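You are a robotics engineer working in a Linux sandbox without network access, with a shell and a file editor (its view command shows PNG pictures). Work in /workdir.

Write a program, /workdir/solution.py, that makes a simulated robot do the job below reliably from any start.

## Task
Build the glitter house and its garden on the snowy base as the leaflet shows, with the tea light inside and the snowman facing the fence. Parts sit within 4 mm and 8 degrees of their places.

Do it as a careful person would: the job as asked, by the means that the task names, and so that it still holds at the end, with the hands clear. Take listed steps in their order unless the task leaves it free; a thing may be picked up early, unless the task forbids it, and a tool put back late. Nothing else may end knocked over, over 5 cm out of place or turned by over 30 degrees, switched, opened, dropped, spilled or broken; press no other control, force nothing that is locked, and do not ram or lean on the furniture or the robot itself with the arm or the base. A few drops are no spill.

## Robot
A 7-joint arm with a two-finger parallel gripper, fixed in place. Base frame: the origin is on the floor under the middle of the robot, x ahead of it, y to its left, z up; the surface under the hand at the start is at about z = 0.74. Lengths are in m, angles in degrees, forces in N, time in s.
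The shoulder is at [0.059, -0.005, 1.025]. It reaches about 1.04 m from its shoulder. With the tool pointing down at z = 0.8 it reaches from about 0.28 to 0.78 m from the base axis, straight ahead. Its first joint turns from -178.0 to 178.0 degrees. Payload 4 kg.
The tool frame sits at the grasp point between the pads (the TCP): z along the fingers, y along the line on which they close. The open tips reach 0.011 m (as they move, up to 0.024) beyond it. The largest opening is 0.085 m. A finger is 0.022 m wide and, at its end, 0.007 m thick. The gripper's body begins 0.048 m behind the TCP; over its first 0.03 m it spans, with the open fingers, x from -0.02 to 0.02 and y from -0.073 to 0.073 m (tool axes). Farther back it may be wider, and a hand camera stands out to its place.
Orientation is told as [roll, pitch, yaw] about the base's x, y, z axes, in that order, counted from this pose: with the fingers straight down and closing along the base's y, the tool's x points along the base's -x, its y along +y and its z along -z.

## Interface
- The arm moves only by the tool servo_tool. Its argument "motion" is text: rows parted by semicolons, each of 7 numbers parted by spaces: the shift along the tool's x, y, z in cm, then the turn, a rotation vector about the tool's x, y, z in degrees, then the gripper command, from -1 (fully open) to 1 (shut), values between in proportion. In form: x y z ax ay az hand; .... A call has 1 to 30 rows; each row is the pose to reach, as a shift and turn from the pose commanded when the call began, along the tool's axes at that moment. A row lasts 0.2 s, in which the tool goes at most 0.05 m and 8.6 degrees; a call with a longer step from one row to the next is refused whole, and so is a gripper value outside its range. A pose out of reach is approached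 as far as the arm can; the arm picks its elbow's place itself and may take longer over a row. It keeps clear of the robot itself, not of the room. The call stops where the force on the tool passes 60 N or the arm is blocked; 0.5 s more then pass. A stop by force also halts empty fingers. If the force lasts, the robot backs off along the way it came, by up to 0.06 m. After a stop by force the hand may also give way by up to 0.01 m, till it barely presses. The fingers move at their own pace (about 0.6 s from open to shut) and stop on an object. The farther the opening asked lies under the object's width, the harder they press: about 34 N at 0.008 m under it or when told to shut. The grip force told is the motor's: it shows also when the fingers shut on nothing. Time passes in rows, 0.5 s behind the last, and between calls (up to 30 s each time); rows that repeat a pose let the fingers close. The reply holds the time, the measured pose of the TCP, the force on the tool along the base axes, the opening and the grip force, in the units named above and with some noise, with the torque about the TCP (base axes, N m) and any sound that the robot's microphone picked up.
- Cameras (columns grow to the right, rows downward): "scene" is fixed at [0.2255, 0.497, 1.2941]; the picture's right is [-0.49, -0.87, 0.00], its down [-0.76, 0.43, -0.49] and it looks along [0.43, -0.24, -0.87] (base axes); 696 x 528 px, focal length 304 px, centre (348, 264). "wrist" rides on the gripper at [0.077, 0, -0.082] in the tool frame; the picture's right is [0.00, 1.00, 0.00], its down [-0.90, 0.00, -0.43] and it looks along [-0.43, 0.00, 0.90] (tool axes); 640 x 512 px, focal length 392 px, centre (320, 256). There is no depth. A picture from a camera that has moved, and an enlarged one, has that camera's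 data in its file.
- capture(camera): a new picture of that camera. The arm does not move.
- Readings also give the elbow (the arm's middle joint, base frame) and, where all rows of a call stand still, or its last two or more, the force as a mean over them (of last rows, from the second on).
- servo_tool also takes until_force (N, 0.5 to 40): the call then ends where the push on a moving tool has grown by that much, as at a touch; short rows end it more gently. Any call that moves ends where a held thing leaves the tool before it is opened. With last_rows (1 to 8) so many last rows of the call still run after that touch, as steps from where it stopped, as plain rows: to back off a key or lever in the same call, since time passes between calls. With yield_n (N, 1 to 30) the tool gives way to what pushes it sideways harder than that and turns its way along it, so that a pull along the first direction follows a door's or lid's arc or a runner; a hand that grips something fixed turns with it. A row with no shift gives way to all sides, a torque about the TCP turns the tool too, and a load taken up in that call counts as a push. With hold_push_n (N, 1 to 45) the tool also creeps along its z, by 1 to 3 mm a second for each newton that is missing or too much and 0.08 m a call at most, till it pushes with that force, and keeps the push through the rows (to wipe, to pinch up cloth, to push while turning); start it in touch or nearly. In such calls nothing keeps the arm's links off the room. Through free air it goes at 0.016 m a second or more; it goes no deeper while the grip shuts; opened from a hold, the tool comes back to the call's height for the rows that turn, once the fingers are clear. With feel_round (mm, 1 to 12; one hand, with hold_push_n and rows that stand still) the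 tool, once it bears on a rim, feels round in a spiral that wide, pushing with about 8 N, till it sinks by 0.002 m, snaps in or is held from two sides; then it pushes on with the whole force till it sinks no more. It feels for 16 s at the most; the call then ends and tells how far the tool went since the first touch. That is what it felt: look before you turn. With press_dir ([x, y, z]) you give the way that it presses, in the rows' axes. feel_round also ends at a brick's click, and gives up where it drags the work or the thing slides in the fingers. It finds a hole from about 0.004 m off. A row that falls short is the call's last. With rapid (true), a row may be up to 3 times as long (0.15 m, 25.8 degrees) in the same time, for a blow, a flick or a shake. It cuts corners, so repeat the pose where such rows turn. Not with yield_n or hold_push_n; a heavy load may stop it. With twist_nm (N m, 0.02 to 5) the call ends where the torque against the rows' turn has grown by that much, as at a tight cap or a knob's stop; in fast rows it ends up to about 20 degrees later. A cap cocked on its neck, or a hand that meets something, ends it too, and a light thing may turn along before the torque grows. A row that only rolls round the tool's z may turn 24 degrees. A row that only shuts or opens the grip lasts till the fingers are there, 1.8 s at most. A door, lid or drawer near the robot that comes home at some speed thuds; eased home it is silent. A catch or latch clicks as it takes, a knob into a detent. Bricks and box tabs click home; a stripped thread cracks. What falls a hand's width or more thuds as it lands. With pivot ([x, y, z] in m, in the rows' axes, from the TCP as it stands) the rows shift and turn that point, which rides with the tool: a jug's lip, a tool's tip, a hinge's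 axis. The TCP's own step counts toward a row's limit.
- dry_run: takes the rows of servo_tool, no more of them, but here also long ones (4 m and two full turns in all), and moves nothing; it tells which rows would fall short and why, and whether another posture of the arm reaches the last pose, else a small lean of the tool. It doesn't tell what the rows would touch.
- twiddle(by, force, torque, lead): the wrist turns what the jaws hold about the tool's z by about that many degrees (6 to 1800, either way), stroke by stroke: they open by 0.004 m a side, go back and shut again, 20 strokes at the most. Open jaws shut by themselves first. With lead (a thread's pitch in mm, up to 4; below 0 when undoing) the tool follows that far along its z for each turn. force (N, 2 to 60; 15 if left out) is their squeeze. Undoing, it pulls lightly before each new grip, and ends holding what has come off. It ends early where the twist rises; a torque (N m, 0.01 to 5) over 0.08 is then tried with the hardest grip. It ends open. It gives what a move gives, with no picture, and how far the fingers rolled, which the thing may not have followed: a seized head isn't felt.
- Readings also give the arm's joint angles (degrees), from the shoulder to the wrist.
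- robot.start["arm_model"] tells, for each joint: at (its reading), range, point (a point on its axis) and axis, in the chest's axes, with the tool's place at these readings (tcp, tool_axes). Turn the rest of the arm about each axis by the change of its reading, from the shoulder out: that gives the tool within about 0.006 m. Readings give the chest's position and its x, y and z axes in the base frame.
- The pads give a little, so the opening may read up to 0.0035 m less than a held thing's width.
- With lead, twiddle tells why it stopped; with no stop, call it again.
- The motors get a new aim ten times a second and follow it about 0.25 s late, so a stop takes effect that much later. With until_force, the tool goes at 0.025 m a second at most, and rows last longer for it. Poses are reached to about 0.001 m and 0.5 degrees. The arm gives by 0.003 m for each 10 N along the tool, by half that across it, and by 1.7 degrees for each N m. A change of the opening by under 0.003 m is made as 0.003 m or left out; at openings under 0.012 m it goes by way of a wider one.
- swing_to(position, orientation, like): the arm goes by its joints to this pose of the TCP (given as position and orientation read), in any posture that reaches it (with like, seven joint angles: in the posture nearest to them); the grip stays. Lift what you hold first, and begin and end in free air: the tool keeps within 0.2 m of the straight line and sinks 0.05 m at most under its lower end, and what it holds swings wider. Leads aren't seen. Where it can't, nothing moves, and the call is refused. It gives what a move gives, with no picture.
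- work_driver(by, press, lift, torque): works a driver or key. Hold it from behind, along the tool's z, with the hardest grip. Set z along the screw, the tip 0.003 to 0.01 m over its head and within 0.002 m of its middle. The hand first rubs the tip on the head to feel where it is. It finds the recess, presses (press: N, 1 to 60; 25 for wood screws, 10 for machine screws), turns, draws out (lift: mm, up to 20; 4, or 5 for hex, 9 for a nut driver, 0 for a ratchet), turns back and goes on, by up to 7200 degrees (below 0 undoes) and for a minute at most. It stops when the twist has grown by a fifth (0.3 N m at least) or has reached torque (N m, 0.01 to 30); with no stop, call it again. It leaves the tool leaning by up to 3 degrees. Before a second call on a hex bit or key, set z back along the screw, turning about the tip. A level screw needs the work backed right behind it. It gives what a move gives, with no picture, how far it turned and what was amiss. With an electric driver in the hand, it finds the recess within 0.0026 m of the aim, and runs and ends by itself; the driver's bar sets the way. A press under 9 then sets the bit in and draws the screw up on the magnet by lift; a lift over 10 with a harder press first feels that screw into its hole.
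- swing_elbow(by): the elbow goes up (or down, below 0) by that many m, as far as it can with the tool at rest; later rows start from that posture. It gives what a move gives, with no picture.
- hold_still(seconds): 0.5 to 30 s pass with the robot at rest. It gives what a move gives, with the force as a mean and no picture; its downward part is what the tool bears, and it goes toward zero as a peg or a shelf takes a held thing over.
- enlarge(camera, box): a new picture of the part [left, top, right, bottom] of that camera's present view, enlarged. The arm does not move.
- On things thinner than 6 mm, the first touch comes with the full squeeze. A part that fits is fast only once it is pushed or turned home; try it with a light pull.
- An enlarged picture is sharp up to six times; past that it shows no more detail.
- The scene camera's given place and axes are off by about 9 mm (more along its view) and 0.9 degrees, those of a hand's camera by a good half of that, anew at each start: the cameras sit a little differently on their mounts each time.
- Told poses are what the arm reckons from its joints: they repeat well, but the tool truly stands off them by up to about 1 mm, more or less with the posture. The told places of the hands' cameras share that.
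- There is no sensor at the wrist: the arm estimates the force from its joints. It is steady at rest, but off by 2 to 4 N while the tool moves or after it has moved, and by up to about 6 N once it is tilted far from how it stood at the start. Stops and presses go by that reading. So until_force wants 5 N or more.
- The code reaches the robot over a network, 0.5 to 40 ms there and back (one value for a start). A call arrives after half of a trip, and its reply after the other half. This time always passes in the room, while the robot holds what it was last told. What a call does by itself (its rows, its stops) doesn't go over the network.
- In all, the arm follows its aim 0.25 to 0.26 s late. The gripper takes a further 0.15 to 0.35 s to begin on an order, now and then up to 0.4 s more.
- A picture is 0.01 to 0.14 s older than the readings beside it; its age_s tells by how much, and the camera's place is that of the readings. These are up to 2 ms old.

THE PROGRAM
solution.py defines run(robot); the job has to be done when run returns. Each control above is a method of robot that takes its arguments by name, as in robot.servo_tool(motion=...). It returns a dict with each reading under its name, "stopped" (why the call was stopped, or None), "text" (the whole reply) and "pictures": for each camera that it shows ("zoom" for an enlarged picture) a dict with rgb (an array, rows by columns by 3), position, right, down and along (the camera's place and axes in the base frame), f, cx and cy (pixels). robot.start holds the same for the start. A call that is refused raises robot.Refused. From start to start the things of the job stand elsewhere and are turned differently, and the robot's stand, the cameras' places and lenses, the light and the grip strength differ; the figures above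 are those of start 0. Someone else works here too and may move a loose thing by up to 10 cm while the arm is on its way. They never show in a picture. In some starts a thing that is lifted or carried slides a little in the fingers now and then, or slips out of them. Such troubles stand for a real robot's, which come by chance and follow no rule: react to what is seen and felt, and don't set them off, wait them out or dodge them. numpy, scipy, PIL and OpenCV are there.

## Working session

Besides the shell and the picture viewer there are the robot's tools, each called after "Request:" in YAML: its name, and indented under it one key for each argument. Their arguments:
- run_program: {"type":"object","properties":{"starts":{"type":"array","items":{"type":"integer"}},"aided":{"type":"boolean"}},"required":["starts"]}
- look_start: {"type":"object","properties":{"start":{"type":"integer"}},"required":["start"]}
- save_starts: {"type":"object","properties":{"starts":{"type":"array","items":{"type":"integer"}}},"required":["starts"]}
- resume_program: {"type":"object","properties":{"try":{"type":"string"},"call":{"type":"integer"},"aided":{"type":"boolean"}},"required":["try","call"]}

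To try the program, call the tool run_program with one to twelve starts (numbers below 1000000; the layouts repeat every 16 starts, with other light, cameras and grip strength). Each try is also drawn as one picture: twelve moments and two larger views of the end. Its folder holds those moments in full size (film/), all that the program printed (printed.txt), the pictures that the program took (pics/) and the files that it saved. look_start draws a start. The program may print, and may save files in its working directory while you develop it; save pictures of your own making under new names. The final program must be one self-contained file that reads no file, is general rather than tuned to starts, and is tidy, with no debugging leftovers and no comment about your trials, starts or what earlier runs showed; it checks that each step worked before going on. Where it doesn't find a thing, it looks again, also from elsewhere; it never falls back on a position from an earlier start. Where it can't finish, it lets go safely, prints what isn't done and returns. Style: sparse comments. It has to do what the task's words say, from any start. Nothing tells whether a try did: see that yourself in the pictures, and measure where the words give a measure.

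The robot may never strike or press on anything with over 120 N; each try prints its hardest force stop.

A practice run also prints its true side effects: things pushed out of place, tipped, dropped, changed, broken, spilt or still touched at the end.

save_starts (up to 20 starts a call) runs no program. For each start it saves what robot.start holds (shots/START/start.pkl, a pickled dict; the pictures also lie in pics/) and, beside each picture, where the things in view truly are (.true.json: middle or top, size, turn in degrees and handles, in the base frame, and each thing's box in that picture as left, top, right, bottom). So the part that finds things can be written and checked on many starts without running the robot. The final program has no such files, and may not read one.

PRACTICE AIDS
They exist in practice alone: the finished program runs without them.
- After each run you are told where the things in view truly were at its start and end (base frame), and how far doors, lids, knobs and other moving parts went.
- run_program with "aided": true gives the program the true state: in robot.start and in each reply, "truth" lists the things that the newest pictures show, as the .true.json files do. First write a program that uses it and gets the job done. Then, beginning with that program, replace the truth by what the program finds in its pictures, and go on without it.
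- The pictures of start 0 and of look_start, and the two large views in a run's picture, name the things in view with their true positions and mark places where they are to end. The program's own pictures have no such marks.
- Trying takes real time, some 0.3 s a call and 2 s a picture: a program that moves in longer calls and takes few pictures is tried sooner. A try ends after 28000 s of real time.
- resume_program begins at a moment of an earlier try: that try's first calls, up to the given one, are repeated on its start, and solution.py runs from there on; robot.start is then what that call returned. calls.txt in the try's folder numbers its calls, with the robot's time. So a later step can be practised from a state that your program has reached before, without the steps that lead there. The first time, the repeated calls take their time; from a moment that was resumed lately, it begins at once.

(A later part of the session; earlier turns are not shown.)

```bash
cd /workdir; cat src/e_bench.py src/f_plan.py
```

```text
# ---------------------------------------------------------------- what stands where

class Relief:
    """The heights over the table in 1 mm cells, widened by each of several margins."""
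    MARGINS = (1.5, 4, 8, 14)
    SIZE = 1300

    def __init__(self, bench, things, floor):
        self.corner = bench.corner
        boards, others = np.zeros((self.SIZE,) * 2, np.float32), np.maximum(bench.clutter, np.float32(floor))
        for thing in things:
            flat = thing.name in ('base', 'rack')
            for piece in thing.shape.pieces[:1] if flat else thing.shape.pieces:
                self.draw(boards if flat else others, piece, thing.pose)
        self.maps, done = [], 0
        for margin in self.MARGINS:
            for k in range(done, int(margin)):
                kernel = cv2.getStructuringElement(cv2.MORPH_CROSS if k % 2 else cv2.MORPH_RECT, (3, 3))
                boards, others = cv2.dilate(boards, kernel), cv2.dilate(others, kernel)
            done = int(margin)
            self.maps.append(np.maximum(np.maximum(boards, 0) + 0.4 * MM, (others + margin * MM) * (others > 0)))

    def cells(self, points):
        return np.clip(((points[:, :2] - self.corner[:2]) / MM).astype(int), 0, self.SIZE - 1)

    def draw(self, heights, piece, frame):
        cells = self.cells(apply(frame, piece.corners))
        patch = tuple(slice(a, b + 1) for a, b in zip(cells.min(0), cells.max(0)))
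        normals = piece.planes[:, :3] @ frame[:3, :3].T + 1e-9 * Z
        offsets = piece.planes[:, 3] + normals @ (self.corner - frame[:3, 3])
        z = -((np.mgrid[patch].transpose(1, 2, 0) + 0.5) * MM @ normals[:, :2].T + offsets) / normals[:, 2]
        top, bottom = z[..., normals[:, 2] > 0].min(2), z[..., normals[:, 2] < 0].max(2)
        heights[patch] = np.maximum(heights[patch], np.where(top > bottom, top, 0))

    def rises(self, points):
        """How far the points must go up to be clear by each of the margins, the widest first."""
        cells = self.cells(points) @ (self.SIZE, 1)
        return ((heights.take(cells) - points[:, 2]).max() + self.corner[2] for heights in self.maps[::-1])

    def rise(self, points):
        return next(self.rises(points))

    def crowding(self, points):
        """A cost that grows as the points come nearer to things."""
        return next((cost for cost, rise in zip((0, 0.4, 1.5, 5), self.rises(points)) if rise <= 0), np.inf)


class Bench:
    """The table and all that is known to stand on it."""
    GOOD = 0.42  # least product of fitting borders and fitting colours

    def __init__(self, base):
        self.base, self.rack, self.leaflet = Thing('base', BASE, base), None, None
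        self.parts = [Thing(name, SHAPES[name], None) for name, _, _ in STEPS]
        self.lost = set(self.parts)
        self.seats = {part: [Spot(twin, self.base, side=side) for twin in part.shape.twins(seat_of(name, socket))]
                      for part, (name, socket, side) in zip(self.parts, STEPS)}
        self.corner = base[:3, 3] - Relief.SIZE * MM / 2 * (X + Y)
        self.clutter = np.zeros((Relief.SIZE,) * 2, np.float32)
        self.top = None

    @property
    def level(self):
        return self.base.pose[2, 3]

    def things(self, but=()):
        known = [self.base, self.rack, self.leaflet] + [part for part in self.parts if part not in self.lost]
        return [thing for thing in known if thing is not None and thing not in but]

    def relief(self, but=(), over=None):
        """With `over`, all is taken to be as high as what stands on that thing, for it may have been moved."""
        self.corner[2] = self.level
        tops = [thing.cloud[:, 2].max() for thing in self.things(but) if thing.holder is over is not None]
        return Relief(self, self.things(but), max(tops, default=self.level) - self.level)

    def buried(self, thing):
        """Whether a thing would reach into the table, or into the base beside its sockets."""
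        points = apply(inverse(self.base.pose), thing.cloud)
        top = [piece.contains(np.c_[points[:, :2], np.full(len(points), BOARD - MM / 2)]) for piece in BASE.pieces]
        floor = top[0] * (BOARD - DEPTH * np.any(top[2:], axis=0))
        return np.mean(points[:, 2] < floor - 4 * MM) > 0.04

    def places(self, around=None, half=0.65, step=4 * MM, beyond=0.0):
        """Points on the table top, or on the base or rack where these cover it."""
        points = grid(self.base.pose[:2, 3] if around is None else around, half, step)
        points = points[(points @ self.top[:, :2].T + self.top[:, 2]).max(1) < beyond]
        points = np.c_[points, np.full(len(points), self.level)]
        for thing in filter(None, (self.base, self.rack)):
            over = abs(apply(inverse(thing.pose), points))[:, :2] < thing.shape.corners.max(0)[:2]
            points[over.all(1), 2] = self.level + BOARD
        return points

    def map_top(self, views):
        """Outlines the table by its green."""
        points = grid(self.base.pose[:2, 3], 0.65, 5 * MM)
        points, side = np.c_[points, np.full(len(points), self.level)], round(len(points) ** 0.5)
        green = np.max([colour_at(view, 'table', view.project(points)) for view in views], axis=0)
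        green = ndimage.binary_opening(green.reshape(side, side) > 0.6, iterations=3).ravel()
        self.top = ConvexHull(np.vstack([points[green], self.base.cloud])[:, :2]).equations

    def map_clutter(self, views):
        """Marks the room that no picture shows to be free, where unknown things stand."""
        masks = []
        for view in views:
            strange = (likeness(view.tints, 'table') < 0.1) * view.without(self.things(), 4)
            strange = cv2.morphologyEx(strange.astype(np.float32), cv2.MORPH_OPEN, np.ones((3, 3)))
            masks.append(np.dstack([strange, (1 - strange) * view.without([], 6)]))
        places = self.places(step=3 * MM, beyond=-8 * MM)
        cells = np.clip(((places - self.corner)[:, :2] / MM).astype(int), 0, Relief.SIZE - 1)
        self.clutter[:] = 0
        for height in np.arange(5, 120, 10) * MM:
            strange, free = sum(sample(mask, view.project(places + height * Z)) for view, mask in zip(views, masks)).T
            filled = (strange > 0.9) & (free < 0.1)
            places, cells = places[filled], cells[filled]
            self.clutter[tuple(cells.T)] = height + 5 * MM
        self.clutter = cv2.erode(cv2.dilate(self.clutter, np.ones((15, 15))), np.ones((13, 13)))

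    def match(self, thing, views, play, reaches=(5, 3, 2, 1.5), but=()):
        others = self.things(but)
        play = np.multiply(play, (1, 1, 1, 1, 1, thing.shape.folds < 24 or thing.tilt > 20))
        return fit(thing, views, others, play, reaches) * agreement(thing, views, others)

    def confirm(self, thing, views, play, least=GOOD):
        """Corrects a thing's pose if it is seen about where it was."""
        before = thing.local
        seen = self.match(thing, views, play) >= least
        if not seen:
            thing.local = before
        return seen

    def best(self, thing, views, guesses, play, reaches, but=()):
        """The best match that comes of any guess, and its pose."""
        best, frame = 0, None
        for guess in guesses:
            trial = Thing(thing.name, thing.shape, guess)
            likely = self.match(trial, views, play, reaches, but=[thing, *but])
            if likely > best and not self.buried(trial):
                best, frame = likely, trial.pose
            if best > 0.75:
                break
        return best, frame

    def masks(self, views, but):
        return [(view.without(self.things(but), 1), 1 - view.without([self.base], 2)) for view in views]

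    def find_leaflet(self, views):
        """Finds the leaflet that leans back behind the base; without it, it counts as clutter."""
        page = LEAFLET.skin[LEAFLET.normals[:, 2] > 0.5][::12]
        maps = [cv2.blur((likeness(view.tints, 'paper') - likeness(view.tints, 'table') - 0.15) * view.free, (9, 9))
                for view in views]

        def cover(rot, places):
            points = places[:, None] + page @ rot.T
            return sum(sample(image, view.project(points)).sum(1) for view, image in zip(views, maps))

        middle = self.base.pose[:3, 3]
        places, guesses = np.insert(grid(middle, 0.36, 0.018), 2, self.level, axis=1), []
        for yaw in np.degrees(np.arctan2(-middle[0], middle[1])) + np.arange(-60, 61, 4):
            scores = cover(turn(Z, yaw), places)
            guesses.append((scores.max(), spin(yaw, places[scores.argmax()])))
        trials = [Thing('leaflet', LEAFLET, guess) for _, guess in sorted(guesses, key=lambda pair: -pair[0])[:3]]
        trials = [trial for trial in trials if fit(trial, views, [], (30, 30, 0, 0, 0, 5), (30, 14, 8, 5, 3)) > 0.3]
        self.leaflet = max(trials, key=lambda trial: cover(trial.pose[:3, :3], trial.pose[None, :3, 3]), default=None)

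    def racked(self):
        return [part for part in self.parts if part.holder is self.rack is not None and part not in self.lost]

    def find_rack(self, views, places=None):
        """Finds the rack together with its panels: among `places`, or else where it was."""
        if self.rack is None:
            load = list(zip(RACKED, RACK_SLOTS))
        else:
            load = [(part.name, part.local) for part in self.racked()]
        shape = Shape(RACK.pieces + [Piece(piece.colour, apply(slot, piece.corners) / MM)
                                     for name, slot in load for piece in SHAPES[name].pieces], spacing=5)
        but = [self.rack] + self.racked()
        if places is None:
            guesses, reaches = [self.rack.pose], (5, 3, 2)
        else:
            masks = self.masks(views, but)
            places = np.c_[places[:, :2], np.full(len(places), self.level)]
            guesses, reaches = hunt(shape, views, masks, places, resting(shape, UPRIGHT), 4, 2), (10, 6, 4, 3)
        likely, frame = self.best(Thing('rack', shape, None), views, guesses, (8, 8, 0, 0, 0, 4), reaches, but)
        if likely < self.GOOD:
            return False
        if self.rack is None:
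            self.rack = Thing('rack', RACK, frame)
            for name, slot in load[::-1]:
                part = next(part for part in self.parts if part.name == name and part in self.lost)
                part.put(frame @ slot, self.rack)
                self.lost.remove(part)
        self.rack.put(frame)
        return True

    def track_rack(self, views):
        if self.rack is None:
            return self.find_rack(views, self.places(step=0.01))
        return self.find_rack(views) or self.find_rack(views, self.places(self.rack.middle, 0.15, 0.01))

    def sockets(self, part):
        """A part's seats and, for a panel, the other empty slots of the rack and the base."""
        slots = []
        if part.shape.panel:
            slots = [(slot, self.rack, 2) for slot in RACK_SLOTS if self.rack]
            slots += [(self.seats[other][0].local, self.base, 3) for other in self.parts if other.shape.panel]
        spots = [Spot(slot @ spin(yaw), holder, cost) for slot, holder, cost in slots for yaw in (0, 180)]
        taken = [other.pose[:3, 3] for other in self.things([part, self.base, self.rack])]
        return self.seats[part] + [spot for spot in spots if all(norm(spot.pose[:3, 3] - at) > 0.015 for at in taken)]

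    def lodge(self, part):
        """Ties a part to the socket in which it stands, if any."""
        part.put(part.pose)
        for spot in self.sockets(part):
            if part.at(spot.pose):
                part.put(min(part.shape.twins(spot.pose), key=lambda twin: gap(twin, part.pose)[1]), spot.holder)
                break

    def seated(self, part):
        distance, degrees = part.off(self.seats[part][0].pose) if part not in self.lost else (np.inf, np.inf)
        return part.holder is self.base and distance < MM and degrees < 1

    def guesses(self, part, views, places):
        """Poses to try, with the play of their fit: in a socket, standing, lying, and leaning on something."""
        shape, others = part.shape, self.things([part])
        sockets = [spot.pose for spot in self.sockets(part)[::shape.folds if shape.folds == 24 else 1]]
        yield ([frame for frame in sockets if agreement(Thing('', shape, frame), views, others) > 0.4],
               (1, 1, 0.5, 1, 1, 1.5))
        masks = self.masks(views, [part, self.base, self.rack])
        standing = [] if shape.panel else hunt(shape, views, masks, places, resting(shape, UPRIGHT), 8, 1)
        yield standing, (5, 5, 0, 0, 0, 10)
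        yield hunt(shape, views, masks, places, resting(shape, shape.rests()), 5, 4), (5, 5, 0.2, 0.7, 0.7, 10)
        leaning = sorted(cocked(sockets[0]), key=lambda frame: -agreement(Thing('', shape, frame), views, others))[:2]
        leaning += [] if part in self.lost else [part.pose]
        levels = np.arange(-6 * MM, shape.radius + 0.03, 6 * MM)
        places = (places[::2] + levels[:, None, None] * Z).reshape(-1, 3)
        yield leaning + hunt(shape, views, masks, places, tumbled(shape), 2, 10), (5, 5, 5, 12, 12, 12)

    def find(self, part, views, places, least, kinds=4):
        """Looks for a part among `places`, by so many kinds of guesses; returns how well it matches, or 0."""
        best, choice = 0, None
        for toll, (guesses, play) in zip((0, 0.02, 0.04, 0.1)[:kinds], self.guesses(part, views, places)):
            likely, frame = self.best(part, views, guesses, play, (8, 6, 4, 3, 2, 2))
            if likely * (1 - toll) > best:
                best, choice = likely * (1 - toll), frame
            if best > 0.75:
                break
        if best < least:
            return 0
        part.put(choice)
        self.lost.discard(part)
        if part.name == 'snowman':
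            turn_to_nose(part, views)
        self.lodge(part)
        return best

    def moved(self, part, views):
        if showing(part, views, self.things())[1] < 100:
            return False
        trial = Thing(part.name, part.shape, part.pose)
        return self.match(trial, views, (1.5, 1.5, 3, 3, 3, 3), but=[part]) < 0.18 or not trial.at(part.pose)

    def amiss(self, views):
        """The parts that the pictures show not to be where they were; those under the roof are left alone."""
        roof = [part.name for part in self.parts].index('roof')
        parts = self.parts[roof if self.seated(self.parts[roof]) else 0:]
        return [part for part in parts if part not in self.lost and self.moved(part, views)]

    def track_parts(self, views):
        for part in self.amiss(views):
            self.find(part, views, self.places(part.middle, 0.12), self.GOOD, kinds=3)


def turn_to_nose(snowman, views):
    """Turns the snowman's model so that its nose lies on orange; says whether the nose was seen."""
    nose = snowman.shape.pieces[-1].skin(0.7 * MM)[0]
    frames = [snowman.pose @ spin(yaw) for yaw in range(0, 360, 6)]
    scores = np.zeros(len(frames))
    for view in views:
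        for k, frame in enumerate(frames):
            places = apply(frame, nose)
            seen = cast(view.eye, unit(places - view.eye), [Thing('', snowman.shape, frame)] + view.hand)[2] == 'carrot'
            red, green, blue = (sample(view.rgb, view.project(places[seen])) * view.camera.gain * (1.12, 1, 1.1)).T
            scores[k] += np.clip(np.minimum((red - green) / 15, (green - blue) / 20), 0, 1).sum() / len(nose)
    if scores.max() > 0.15:
        snowman.put(frames[scores.argmax()], snowman.holder)
    return scores.max() > 0.15


# ---------------------------------------------------------------- choosing grips and ways

def lean_cost(tools):
    lean = np.degrees(np.arccos(np.clip(-tools[..., 2, 2], -1, 1)))
    return np.where(lean < 73, (lean / 25) ** 1.5, np.inf)


class Planner:
    def __init__(self, arm, bench):
        self.arm, self.bench = arm, bench

    def strain(self, tool, hold, relief):
        """The cost of having the hand at a pose: for its lean, reach, last joint and room."""
        arm = self.arm
        slack, inner = arm.slack(shifted(tool, 0.09 * Z)), norm((arm.wrist(tool) - arm.shoulder)[:2])
        roll, bend, winding = arm.posture(tool)
        if slack < 0.01 or inner < 0.22 or roll > 80 or not 18 < abs(bend) < 107:
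            return np.inf
        cost = lean_cost(tool) + max(0.03 - slack, 0) * 40 + max(0.3 - inner, 0) * 20
        cost += max(abs(winding + 180) - 155, 0) / 40 + max(roll - 60, 0) / 30 + max(35 - bend, bend - 100, 0) / 20
        return cost + relief.crowding(hold.room(tool))

    def best_spot(self, tool, hold, spots, relief):
        """The cost of the best spot for a part that has the tool at this pose in its frame, and that spot."""
        tools, best = np.array([spot.pose for spot in spots]).reshape(-1, 4, 4) @ tool, (np.inf, None)
        least = lean_cost(tools) + [spot.cost for spot in spots]
        for k in np.argsort(least):
            if least[k] >= best[0]:
                break
            cost = self.strain(tools[k], hold, relief) + spots[k].cost
            if cost < best[0]:
                best = (cost, spots[k])
        return best

    def grasp(self, shape, frame, spots, relief, shunned=(), placing=None):
        """The best way to take a shape from a pose to one of the spots: cost, hold, and the pose's twin for it."""
        starts, placing = [frame], {} if placing is None else placing
        if shape.folds == 24 and frame[2, 2] < 0.97:
            level = unit(np.cross(Z, frame[:3, 2]) + 1e-6 * Y)
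            frame = pose(frame[:3, 3], np.c_[np.cross(level, frame[:3, 2]), level, frame[:3, 2]])
            starts = [frame @ spin(yaw) for yaw in range(-30, 31, 15)]
        elif shape.folds == 24:
            starts = shape.twins(frame)[:12]
        ways = holds(shape)
        tools = np.array(starts)[:, None] @ np.array([hold.tool for hold in ways])
        slant = abs(tools[..., 2, 1])
        costs = [hold.cost for hold in ways] + np.where(slant < 0.75, 10 * slant, np.inf)
        for other in shunned:
            costs += 2 * ((tools[..., :3, :3] * other[:3, :3]).sum((-1, -2)) > 2.95)
        ends = np.array([spot.pose for spot in spots])[:, None] @ np.array([hold.tool for hold in ways])
        least = costs + lean_cost(tools) + lean_cost(ends).min(0)
        best = (np.inf, None, None)
        for j, k in zip(*np.unravel_index(np.argsort(least, None), least.shape)):
            if least[j, k] >= best[0]:
                break
            hold, cost = ways[k], costs[j, k] + self.strain(tools[j, k], ways[k], relief)
            if cost < best[0]:
                if hold not in placing:
                    placing[hold] = self.best_spot(hold.tool, hold, spots, relief)
                there, spot = placing[hold]
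                if spot is not None:
                    winding = self.arm.winding(spot.pose @ hold.tool) - self.arm.winding(tools[j, k])
                    best = min(best, (cost + there + abs(winding) / 600, hold, starts[j]), key=lambda way: way[0])
        return best

    def clearings(self, part, relief, count):
        """Free places on the table, handy for the arm and near the part, each with a cost."""
        room = np.vstack([circle(radius, 24) for radius in np.linspace(0, part.shape.radius, 6)])
        room = np.insert(room, 2, 2 * MM, axis=1)
        places = [place for place in self.bench.places(step=0.02, beyond=-0.06) if place[2] == self.bench.level]
        costs = np.array([abs(norm((place - self.arm.shoulder)[:2]) - 0.52) * 10 + norm(place - part.middle) * 3
                          + relief.crowding(place + room) + (relief.rise(place + room * (1.4, 1.4, 1)) > 0)
                          for place in places])
        for _ in range(count):
            best = costs.argmin()
            if costs[best] < np.inf:
                yield places[best], costs[best]
            costs[norm(places - places[best]) < 0.035] = np.inf

    def stands(self, part, relief):
        """Where a part can be stood up, to be gripped afresh."""
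        if part.shape.panel:
            return [spot for spot in self.bench.sockets(part) if part.off(spot.pose)[0] > 3 * MM]
        return [Spot(spin(yaw, place), cost=cost) for place, cost in self.clearings(part, relief, 5)
                for yaw in range(0, 360, 30)]

    def beds(self, part, relief):
        """Where and how a part can be laid down so that it can be stood up from there."""
        stands, placing, beds = self.stands(part, relief), {}, []
        for place, _ in self.clearings(part, relief, 3) if stands else ():
            for attitude in resting(part.shape, part.shape.rests())[::3]:
                frame = shifted(attitude, place)
                cost = self.grasp(part.shape, frame, stands, relief, placing=placing)[0]
                if cost < np.inf:
                    beds += [Spot(twin, cost=cost) for twin in part.shape.twins(frame)]
        return beds

    def destinations(self, part, relief):
        """Lists of spots for a part, the most wanted first."""
        if part.tilt < 30:
            yield self.bench.seats[part]
        yield self.stands(part, relief)
        if part.shape.folds > 1:
            yield self.bench.seats[part]
        yield self.beds(part, relief)
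        as_it_lies = shifted(part.pose, -np.r_[part.middle[:2], part.cloud[:, 2].min()])
        yield [Spot(spin(yaw, place) @ as_it_lies, cost=cost) for place, cost in self.clearings(part, relief, 3)
               for yaw in range(0, 360, 45)]

    def plan(self, part, shunned=(), aside=False, without=None):
        """The hold for a part's next move and the spots that it may go to, the best first; or None."""
        relief = self.bench.relief([part, without])
        for spots in filter(None, [self.stands(part, relief)] if aside else self.destinations(part, relief)):
            _, hold, start = self.grasp(part.shape, part.pose, spots, relief, shunned)
            if hold is not None:
                part.put(start, part.holder)
                best = self.best_spot(hold.tool, hold, spots, relief)[1]
                return hold, sorted(spots, key=lambda spot: spot is not best)
        return None

    def hindrance(self, part):
        """A neighbour that keeps the hand from a part and can be set aside for a while; or None."""
        distances = {other: norm(other.middle - part.middle) for other in self.bench.parts
                     if other is not part and other not in self.bench.lost}
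        for other in sorted(distances, key=lambda other: (other.name == 'roof', distances[other])):
            if distances[other] < 0.11 and self.plan(other, aside=True) and self.plan(part, without=other):
                return other
        return None

    def raise_clear(self, way, points, relief):
        """The least height at which a way keeps the points clear, and the way at that height."""
        height = min(way[0][2, 3], way[-1][2, 3])
        for _ in range(6):
            raised = [self.arm.within_reach(shifted(p, max(height - p[2, 3], 0) * Z), 0.008) for p in way]
            rises = [relief.rise(apply(p, points)) for p in raised]
            if max(rises) <= 0:
                return height, raised
            height = max(height, *(p[2, 3] + rise for p, rise in zip(raised, rises) if rise > 0)) + 3 * MM
        return np.inf, None

    def route(self, goal, points, relief):
        """Up, over and down to the goal as low as is clear, bending toward the robot if that is much lower."""
        arm = self.arm
        start, goal = arm.pose, arm.within_reach(goal, 0.008)
        straight = [start] + arm.line_to(goal, 0.02)
        inward = unit((arm.shoulder - straight[len(straight) // 2][:3, 3]) * (1, 1, 0))
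        bulge, routes = np.sin(np.linspace(0, np.pi, len(straight))), []
        for bend in (0, 0.08, 0.16):
            bent = [shifted(p, inward * bend * b) for p, b in zip(straight, bulge)]
            height, way = self.raise_clear(bent, points, relief)
            routes.append((height + 0.4 * bend, way))
            if height < self.bench.level + 0.2:
                break
        way = min(routes, key=lambda route: route[0])[1]
        if way is None:
            raise Setback('there is no clear way')
        return arm.line(start, way[0], 0.015) + way + way[-1:] + arm.line(way[-1], goal, 0.02)
```

```bash
cd /workdir; sed -n 1,290p src/g_job.py
```

```text
# ---------------------------------------------------------------- the job

# Where to try a part that does not go in: mm along the pads, and degrees about the vertical.
TRIES = [(0, 0), (0, 0), (3, 0), (-3, 0)]
SNOWMAN_TRIES = [(0, 0), (0, 5), (0, -5), (0, 10), (0, -10)]
SOFT_SQUEEZE = 3.4 * MM  # how far under a tree's width the fingers close


class Builder:
    def __init__(self, robot):
        self.robot, self.arm, self.camera = robot, Arm(robot), Camera()
        self.bench = self.planner = self.load = None
        self.hold, self.tried = None, np.eye(4)
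        self.failures = (Setback, robot.Refused, ValueError)

    # ---- looking

    def look(self):
        picture = self.robot.capture(camera='wrist')['pictures']['wrist']
        return View(picture, self.camera, self.arm.pose, self.arm.opening)

    def look_high(self, tool):
        """A picture from high above the table, where nothing stands in the way."""
        self.arm.follow([self.arm.within_reach(p) for p in self.arm.line_to(tool, 0.04)])
        return self.look()

    def look_at(self, place, turned, distance, pitch=10):
        """A picture of a place, with the hand turned so far against the arm's plane."""
        self.travel(self.arm.within_reach(view_pose(place, self.arm.bearing(place) + turned, pitch, distance)))
        return self.look()

    def look_round(self, place, distance):
        return [self.look_at(place, turned, distance) for turned in (-270, -150, -30)]

    def sweep(self, bearing, level, turns, radius=0.58):
        for by in turns:
            place = np.r_[self.arm.shoulder[:2], level] + turn(Z, bearing + by) @ X * radius
            yield self.look_high(view_pose(place, bearing + by - 15, 10, 0.42))

    def find_base(self):
        """Finds the base in the room camera's picture, or else by sweeping the hand camera round."""
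        arm, level = self.arm, TABLE_GUESS
        scene = View(self.robot.start['pictures']['scene'], Camera())
        hints = [frame[:3, 3] for frame, likely in spot_base(scene, level, (0.2, 0), 0.8) if likely > 0.55]
        hints += [np.r_[arm.shoulder[:2], level] + turn(Z, by) @ X * 0.56 for by in (45, 20, -5, -30, -55, -80, 70, 95)]
        for place in hints:
            try:
                arm.swing(arm.within_reach(view_pose(place, arm.bearing(place) - 25, 12, 0.38)))
            except self.robot.Refused:
                continue
            view = self.look()
            frame, likely = spot_base(view, level, place, 0.2)[0]
            if likely > 0.45:
                frame, share = fit_base([view], frame, (9, 7, 5, 4, 3), calibrate=True)
                if share > 0.4:
                    return frame, view
        raise Setback('the base was not found')

    def calibrate(self, views, reaches):
        self.bench.base.local, share = fit_base(views, self.bench.base.pose, reaches, calibrate=True)
        for view in views:
            view.refresh()
        return share

    def survey(self):
        frame, view = self.find_base()
        bench = self.bench = Bench(frame)
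        self.planner = Planner(self.arm, bench)
        bearing = self.arm.bearing(frame[:3, 3])
        views = [view, *self.sweep(bearing, bench.level, (30, 10, -12, -34, -54))]
        balance(views)
        self.calibrate(views, (9, 7, 5, 4, 3, 2))
        bench.map_top(views)
        bench.find_leaflet(views)
        bench.map_clutter(views)
        middle = bench.base.pose[:3, 3] + BOARD * Z
        views += [self.look_at(middle, turned, distance, pitch)
                  for turned, distance, pitch in ((-190, 0.27, 18), (-100, 0.24, 8), (-20, 0.24, -12))]
        if self.calibrate(views, (5, 4, 3, 2, 2)) < 0.5:
            raise Setback('the hand camera could not be calibrated on the base')
        for radius in (0.42, 0.72, None):
            if bench.rack is None:
                bench.track_rack(views)
            places = bench.places()
            for part in sorted(bench.lost, key=lambda part: (-part.shape.radius, part.name)):
                if not part.shape.panel:
                    bench.find(part, views, places, least=0.28, kinds=2)
            if not bench.lost or radius is None:
                break
            self.travel(shifted(self.arm.pose, 0.15 * Z))
            views += self.sweep(bearing, bench.level, (45, 20, -5, -30, -55, -75), radius)
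            bench.map_top(views)
        bench.map_clutter(views)

    def recheck_base(self, views, guess=None):
        """Refits the base; says whether it is about where it was, or where it is guessed to be."""
        bench, before = self.bench, self.bench.base.pose
        for reaches in ((4, 3, 2, 2), (10, 7, 5, 4, 3, 2)):
            bench.base.put(before if guess is None else guess)
            frame, share = fit_base(views, bench.base.pose, reaches, bench.things([bench.base]))
            if share > 0.45:
                bench.base.put(frame)
                return True
        bench.base.put(before)
        return False

    def refind(self, holder):
        """Finds the base or the rack after it has been moved, and what it may have shoved aside."""
        bench, views, found = self.bench, [], False
        place = holder.middle
        for turned in (-270, -150, -30):
            views.append(self.look_at(place, turned, 0.42))
            if not found and holder is bench.base:
                guesses = spot_base(views[-1], bench.level, place, 0.25)
                found = any(self.recheck_base(views[-1:], guess) for guess, _ in guesses)
        if not (bench.track_rack(views) if holder is bench.rack else found):
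            raise Setback(f'the {holder.name} was not found again')
        if norm(holder.middle - place) > 0.01:
            bench.track_rack(views)
            bench.track_parts(views)

    def search(self, part):
        """Looks for a part that is not where it was, first close by, then all over the table.

        Returns how well it matches. Its neighbours are looked for too, if they have been knocked aside.
        """
        bench, arm = self.bench, self.arm
        around = np.r_[(bench.base if part.local is None else part).middle[:2], bench.level]
        self.withdraw()
        arm.asked = WIDEST
        for everywhere in (False, True):
            bench.lost.add(part)
            if everywhere:
                self.travel(shifted(arm.pose, 0.1 * Z))
                views = list(self.sweep(arm.bearing(bench.base.middle), bench.level, (35, 15, -5, -25, -45, -65)))
            else:
                views = self.look_round(around, 0.3)
            if part.shape.panel:
                bench.track_rack(views)
            places = bench.places(step=5 * MM) if everywhere else bench.places(around, 0.16)
            for _ in range(2):
                if not (bench.find(part, views, places, 0.45, kinds=3) or bench.find(part, views, places, 0.04)):
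                    break
                place = part.middle
                close = self.look_round(place, 0.19)
                likely = bench.find(part, close, bench.places(place, 0.035), least=0.25)
                if likely:
                    bench.track_parts(close + views)
                    return likely
                bench.lost.add(part)
                places = places[norm((places - place)[:, :2]) > 0.04]
        raise Setback('it was not found')

    def recheck(self, thing, view, least=Bench.GOOD):
        """Refits a thing, and what holds it; says whether it is about where it was."""
        bench = self.bench
        if thing is bench.base:
            return self.recheck_base([view])
        if thing is bench.rack:
            return bench.find_rack([view])
        if thing.holder is not None:
            self.recheck(thing.holder, view)
            return any(bench.confirm(thing, [view], play, 0.7 * least)
                       for play in ((0.7, 0.7, 0, 0, 0, 0.7), (2, 2, 0, 3, 3, 0.7)))
        return bench.confirm(thing, [view], (4, 4, 0, 0, 0, 6) if thing.tilt < 1 else (3, 3, 0, 0, 0, 4), least)

    # ---- moving

    def points(self):
        """Points on the hand, as it is and as it is asked to be, and on its load."""
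        hand = np.vstack([hand_cloud(size) for size in {round(self.arm.opening / MM), round(self.arm.asked / MM)}])
        return hand if self.load is None else np.vstack([hand, apply(self.load.local, self.load.shape.cloud)])

    def clear_of(self, tool, relief, way=Z):
        """The pose moved up this way as far as needed to be well clear of everything."""
        for _ in range(3):
            tool = shifted(tool, max(relief.rise(apply(tool, self.points())) + MM, 0) * way / way[2])
        return tool

    def go(self, poses, **options):
        """Follows poses; a stop is a setback unless it was asked for, and so is losing the load."""
        arm, part = self.arm, self.load
        stopped = arm.follow(poses, **options)
        if part is not None and ('left the tool' in (stopped or '') or not arm.holding):
            arm.fingers(max(arm.opening - SOFT_SQUEEZE, 0) if part.shape.soft else arm.asked)
            if not arm.holding:
                part.put(part.pose)
                self.bench.lost.add(part)
                self.load = None
                raise Setback('it slipped out of the fingers')
        if stopped and not options:
            raise Setback(stopped)
        return stopped

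    def travel(self, goal, way=Z, over=None):
        """Goes to a pose, or to above it where it is not well clear."""
        arm, relief = self.arm, self.bench.relief([self.load], over)
        route = self.planner.route(self.clear_of(goal, relief, way), self.points(), relief)
        self.go(route)
        arm.raise_elbow()
        if gap(arm.pose, route[-1])[0] > 8 * MM or gap(arm.pose, route[-1])[1] > 8:
            raise Setback('the arm fell short of a pose')

    def feel(self, goal, step=6 * MM, force=8):
        """Moves slowly to a pose; says whether something stopped the hand short of it."""
        arm = self.arm
        poses = [arm.within_reach(p, 0.008) for p in arm.line(arm.pose, goal, step)]
        return bool(self.go(poses, until_force=force)) and gap(arm.pose, goal)[0] > 1.5 * MM

    def lift(self, by):
        self.go(self.arm.line(self.arm.pose, shifted(self.arm.pose, by * Z), 4 * MM))

    def settle(self, goal):
        """Takes out what a longer move has left over."""
        goal = self.arm.within_reach(goal, 0.008)
        for least in (0.3, 0.7):
            distance, degrees = gap(self.arm.pose, goal)
            if distance < least * MM and degrees < least or self.feel(goal):
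                break

    def withdraw(self):
        """Takes the empty hand up and out from among the things."""
        arm = self.arm
        goal = self.clear_of(arm.pose, self.bench.relief([self.load]), way_out(arm.pose))
        self.go([arm.within_reach(p, 0.008) for p in arm.line(arm.pose, goal, 0.012)])

    def untwist(self):
        """Brings the arm back to its usual posture, high over the table."""
        arm = self.arm
        if arm.twisted:
            self.withdraw()
            self.go([arm.within_reach(p) for p in arm.line(arm.pose, shifted(arm.pose, 0.2 * Z), 0.02)])
            bearing = arm.bearing(arm.pose[:3, 3])
            arm.swing(tool_pose(arm.shoulder + turn(Z, bearing) @ X * 0.4, bearing - 120))

    # ---- picking

    def approach(self, part, shunned, aside):
        """Brings the open hand over the part and makes sure of its pose.

        Returns the hold, the spots to go to, and how well the part must match between the fingers.
        """
        bench, least = self.bench, Bench.GOOD
        for _ in range(5):
            if part in bench.lost:
                least = min(least, self.search(part)) * 0.6
                if bench.seated(part):
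                    return None
            plan = self.planner.plan(part, shunned, aside)
            if plan is None:
                neighbour = None if aside else self.planner.hindrance(part)
                if neighbour is None:
                    raise Setback('the hand has no room or reach to take it')
                self.move(neighbour, aside=True)
                continue
            hold, spots = plan
            before, self.arm.asked = part.pose, hold.opening
            self.tried = before @ hold.tool
            self.travel(self.tried, way_out(self.tried), over=part.holder)
            view = self.look()
            if not self.recheck(part, view, least):
                bench.lost.add(part)
                continue
            if part.name == 'snowman' and part.tilt < 30:
                self.find_face(part, [view])
            distance, degrees = gap(before, part.pose)
            if distance < 4 * MM and degrees < 7 and gap(self.arm.pose, view.hand[0].pose)[0] < MM:
                return hold, spots, least / 2
        raise Setback('it does not stay put')

    def find_face(self, snowman, views):
        for turned in (-90, -210, -330, None):
            before = snowman.pose
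            if turn_to_nose(snowman, views):
                self.bench.confirm(snowman, views, (1, 1, 0, 0, 0, 5), 0.2)
                if gap(before, snowman.pose)[1] < 7:
                    snowman.put(before, snowman.holder)
                return
            if turned is not None:
                views.append(self.look_at(snowman.middle, turned, 0.2, 18))
        raise Setback('its nose was not seen')

    def close_on(self, part, hold):
        """Closes the fingers: hard on rigid parts, and on the soft trees just enough for a steady grip."""
        arm, width = self.arm, hold.grip.width
        if not part.shape.soft:
            arm.fingers(max(width - 5 * MM, 0))
            return arm.holding and arm.squeeze > 3 and arm.opening < width + 2.5 * MM
```

```bash
cd /workdir; sed -n 290,560p src/g_job.py
```

```text
            return arm.holding and arm.squeeze > 3 and arm.opening < width + 2.5 * MM
        for _ in range(3):
            arm.fingers(width - SOFT_SQUEEZE)
            if arm.opening > arm.asked + 2.2 * MM:
                return True
            width = arm.opening
            arm.fingers(hold.opening)
        return False

    def reach_under(self, tool, hold):
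        """Lowers the open finger tips beside a lying panel to what it lies on; returns the pose that grips it."""
        arm = self.arm
        if not self.feel(shifted(tool, -7 * MM * way_out(tool)), MM, 5):
            return tool
        growth = (tip_reach(hold.opening) - tip_reach(hold.grip.width)) * tool[2, 2]  # shut fingers are longer
        self.lift(max(growth - 0.8 * MM, 0))
        return shifted(tool, (arm.pose[2, 3] - tool[2, 3]) * Z)

    def pick(self, part, hold, least):
        arm, tool = self.arm, part.pose @ hold.tool
        way = way_out(tool)
        self.settle(shifted(tool, way / way[2] * (arm.pose[2, 3] - tool[2, 3])))
        if self.feel(tool):
            raise Setback('the fingers met something on the way down')
        if not self.bench.confirm(part, [self.look()], (2, 2, 0, 0, 0, 1), least):
            raise Setback('it is not between the fingers')
        tool = part.pose @ hold.tool
        self.settle(tool)
        if part.shape.panel and hold.grip.width > 5 * MM and abs(part.pose[2, 1]) > 0.75:
            tool = self.reach_under(tool, hold)
        if not self.close_on(part, hold):
            raise Setback('the fingers did not get hold of it')
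        along = apply(inverse(arm.pose), tool[:3, 3]) * (1, 0, 1)
        part.holder, part.local = arm, pose(along) @ inverse(hold.tool)
        self.load, self.hold = part, hold
        self.lift(max(self.bench.level + BOARD - part.cloud[:, 2].min(), 0) + 5 * MM)
        self.draw_out()

    def draw_out(self):
        """Draws the load sideways from under what overhangs it."""
        arm, relief = self.arm, self.bench.relief([self.load])
        hand, cloud = apply(arm.pose, hand_cloud(round(arm.opening / MM))), self.load.cloud
        if min(relief.rises(cloud)) < 0.01:
            return
        for by in np.insert(np.vstack([circle(radius * MM, 16) for radius in range(6, 60, 6)]), 2, 0, axis=1):
            if min(relief.rises(cloud + by)) < 0 and all(min(relief.rises(hand + s * by)) < 0 for s in (0.3, 0.6, 1)):
                self.feel(shifted(arm.pose, by + 2 * MM * unit(by)))
                return

    # ---- placing

    def measure_load(self, view, doubt):
        """Finds how far the part has slid down in the fingers and, in doubt, whether it has swung."""
        part, y = self.load, self.arm.pose[:3, 1]
        others, across = self.bench.things([part]), unit(np.cross(y, Z))
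        pads = apply(self.arm.pose, apply(inverse(self.hold.tool), self.hold.grip.centre))
        about, start = pose(pads, np.c_[across, y, np.cross(across, y)]), part.pose
        roll = 2 if part.name == 'snowman' else 0.4

        def trial(down, swung, play):
            part.put(shifted(about, -down * Z) @ pose(rot=turn(Y, swung)) @ inverse(about) @ start, self.arm)
            share = fit(part, [view], others, play, (7, 4, 3, 2, 1.5), about)
            return share * (share > 0.3 and not self.bench.buried(part)), part.pose

        if part.shape.panel and self.hold.grip.width < 5 * MM:  # edge-on, neither shows
            slides, doubt = [trial(0, 0, (0.3, 0.3, 0.3, roll, 0.4, roll))], False
        else:
            slides = [trial(down * MM, 0, (0.3 + doubt, 0.3, 3, roll, 0.4 + 2 * doubt, roll)) for down in (0, 8, 16)]
        swings = [trial(down * MM, swung, (1, 0.3, 3, roll, 4, roll))
                  for down in (0, 8) for swung in (0, -12, 12, -30, 30, -55, 55) if doubt]
        shares, frames = map(np.array, zip(*slides, *swings))
        areas = explained(part.shape, frames, view, others)
        tolls = np.r_[0, [1] * (len(slides) - 1), [3] * len(swings)] * (0.02 * abs(areas[0]) + 10)
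        best = np.where(shares >= np.clip(shares[0], 0.3, 0.55), areas - tolls, -np.inf).argmax()
        part.put(frames[best] if shares[best] else start, self.arm)

    def look_down(self, spot, doubt=False):
        """Measures the load; says whether the spot is still where it was."""
        view = self.look()
        self.measure_load(view, doubt)
        return spot.holder is None or self.recheck(spot.holder, view)

    def over(self, spot, height, aside=0, yaw=0):
        """The tool pose that has the load so high over a spot."""
        middle = apply(spot.pose, self.load.shape.middle * Z)
        return spin(yaw, middle + height * Z + aside) @ shifted(spot.pose, -middle) @ inverse(self.load.local)

    def bring(self, spots, doubt):
        """Carries the load to just over the best of the spots; returns that spot."""
        arm, part, bench, sure = self.arm, self.load, self.bench, False
        for _ in range(5):
            spot = self.planner.best_spot(inverse(part.local), self.hold, spots, bench.relief([part]))[1]
            if spot is None and gap(inverse(part.local), self.hold.tool)[1] > 8:
                raise Setback('it has swung in the fingers')
            spot = spot or spots[0]
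            side = bench.base.pose[:3, :3] @ spot.side
            before = self.over(spot, DEPTH + 0.012, side)
            self.travel(before, over=spot.holder)
            if self.look_down(spot, doubt) or sure:
                distance, degrees = gap(before, self.over(spot, DEPTH + 0.012, side))
                if distance > 0.012 or degrees > 8:
                    continue
                height = arm.pose[2, 3] - self.over(spot, 0)[2, 3]
                if height < DEPTH + 0.022:
                    return spot
                self.settle(self.over(spot, height, side))
                if self.feel(self.over(spot, DEPTH + 0.008, side)):
                    self.lift(0.008)
                if self.look_down(spot) or sure:
                    return spot
            before = spot.pose
            self.refind(spot.holder)
            sure = gap(before, spot.pose)[0] < 3 * MM
        raise Setback('its place does not stay put')

    def press_down(self, start, spot):
        """Lowers the load until it bears, however far it may have slid in the fingers."""
        lowest = min(self.over(spot, 0)[2, 3], (spot.pose @ self.hold.tool)[2, 3]) - MM
        self.feel(shifted(start, (lowest - start[2, 3]) * Z), 1.5 * MM, 6 if self.load.shape.soft else 8)

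    def wiggle(self):
        """Presses the load lightly and moves it round a little, to free it from the rim of a socket."""
        foot = self.load.pose[:3, 3]
        start, around = shifted(self.arm.pose, -foot), np.vstack([circle(1.4 * MM, 6)] * 2 + [(0, 0)])
        self.go([spin(2 * np.sin(k * np.pi / 2), foot + (*at, -1.5 * MM)) @ start for k, at in enumerate(around)])

    def feel_round(self):
        down = -Z @ self.arm.pose[:3, :3]
        self.go([self.arm.pose] * 2, hold_push_n=9, feel_round=3, press_dir=down.tolist())

    def sound(self, spot):
        """Touches a panel down beside its slot, to feel how far it has slid in the fingers."""
        relief = self.bench.relief([self.load])
        height = self.arm.pose[2, 3] - self.over(spot, 0)[2, 3]
        aside = min((spot.pose[:3, 1] * side * 7 * MM for side in (-1, 1)),
                    key=lambda by: relief.crowding(apply(self.over(spot, DEPTH + 2 * MM, by), self.points())))
        self.settle(self.over(spot, height, aside))
        if self.feel(self.over(spot, 0, aside), 1.5 * MM, 6):
            self.load.put(shifted(self.load.pose, (spot.pose[2, 3] + DEPTH - self.load.pose[2, 3]) * Z), self.arm)
        self.lift(0.012)

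    def put_in(self, spots, doubt=False):
        """Takes the load to the best of the spots and works it in by feel; returns that spot."""
        arm, part = self.arm, self.load
        for count, (along, yaw) in enumerate(SNOWMAN_TRIES if part.name == 'snowman' else TRIES):
            spot = self.bring(spots, doubt or count > 1)
            aside = unit(np.cross(arm.pose[:3, 1], Z)) * along * MM
            start = self.over(spot, DEPTH + 3 * MM, aside, yaw)
            self.settle(start)
            for remedy in (self.wiggle, self.feel_round, None):
                self.press_down(start, spot)
                in_place = self.look_down(spot)
                height = arm.pose[2, 3] - self.over(spot, 0)[2, 3]
                if height < 4.5 * MM:
                    return spot
                if remedy is None or spot.holder is None or height > DEPTH + (3 if in_place else -1) * MM:
                    break
                remedy()
                start = arm.pose
            self.lift(DEPTH + 5 * MM)
            if part.shape.panel and spot.holder is not None and in_place:
                self.sound(spot)
        raise Setback('it does not go in')

    def let_go(self, spot=None):
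        part, self.load = self.load, None
        part.put(part.pose)
        self.arm.fingers(self.hold.opening - 3 * MM)
        if spot is not None:
            part.put(spot.pose, spot.holder)
        self.withdraw()
        if spot is None:
            self.bench.lost.add(part)

    def check(self, part):
        """Looks from two sides at how a part has come to sit."""
        bench, views = self.bench, [self.look()]
        winding = self.arm.winding(self.arm.pose)
        views.append(self.look_at(part.middle, winding + (60 if winding < -180 else -60), 0.19, 0))
        if not (self.recheck_base(views) or self.recheck_base(views[-1:])):
            self.refind(bench.base)
            views = self.look_round(part.middle, 0.19)
        seen = bench.confirm(part, views, (1.5, 1.5, 4, 3, 3, 3), 0.3)
        bench.lodge(part)
        if not (seen and bench.seated(part)):
            bench.lost.add(part)

    def move(self, part, shunned=(), aside=False):
        """Takes a part to its seat, or to where it can be gripped better, or aside."""
        self.untwist()
        choice = self.approach(part, shunned, aside)
        if choice is not None:
            (hold, spots, least), fallen = choice, part.tilt > 10
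            self.pick(part, hold, least)
            self.let_go(self.put_in(spots, doubt=fallen))
            if self.bench.seated(part):
                self.check(part)

    def put_down(self):
        """Frees the hand after a setback: the load is stood up somewhere, or else laid down as it is held."""
        arm, part = self.arm, self.load
        if part is None:
            return arm.fingers(max(arm.opening + 8 * MM, arm.asked))
        relief = self.bench.relief([part])
        stands = [spot for spot in self.planner.stands(part, relief) if spot not in self.bench.seats[part]]
        stand = self.planner.best_spot(inverse(part.local), self.hold, stands, relief)[1]
        if stand is not None:
            with suppress(*self.failures):
                self.let_go(self.put_in([stand]))
        if self.load is None:
            return None
        for place, _ in self.planner.clearings(part, relief, 1):
            self.travel(shifted(arm.pose, place - part.middle))
        self.feel(shifted(arm.pose, (self.bench.level - part.cloud[:, 2].min() - 2 * MM) * Z), 3 * MM, 6)
        return self.let_go()

    def inspect(self):
        """Looks the work over; a part that is amiss is looked for, so that it can be set right."""
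        bench = self.bench
        self.arm.asked = WIDEST
        views = self.look_round(bench.base.middle, 0.28)
        if not self.recheck_base(views):
            self.refind(bench.base)
        for part in bench.amiss(views):
            self.search(part)

    def undone(self):
        return [part for part in self.bench.parts if not self.bench.seated(part)]

    def build(self):
        self.survey()
        shunned, tries = defaultdict(list), Counter()
        while self.undone():
            part = self.undone()[0]
            tries[part] += 1
            if tries[part] > 8:
                raise Setback(f'the {part.name} could not be put in place')
            try:
                self.move(part, shunned[part])
                if not self.undone() or tries[part] > 1 and self.bench.seated(part):
                    self.inspect()
            except self.failures as failure:
                print(f'{part.name}: {failure}')
                shunned[part].append(self.tried)
                with suppress(*self.failures):
                    self.put_down()

    def stand_back(self):
        if self.load is not None:
            self.let_go()
        self.withdraw()
        self.travel(shifted(self.arm.pose, 0.06 * Z))


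def run(robot):
    builder = Builder(robot)
    try:
        builder.build()
    except builder.failures as failure:
        print(f'Stopped: {failure}')
    if builder.bench is None:
        print('Nothing is built.')
        return
    with suppress(*builder.failures):
        builder.stand_back()
    undone = [part.name for part in builder.undone()]
    print('Not in place: ' + ', '.join(undone) if undone else 'The house and its garden are built.')
```

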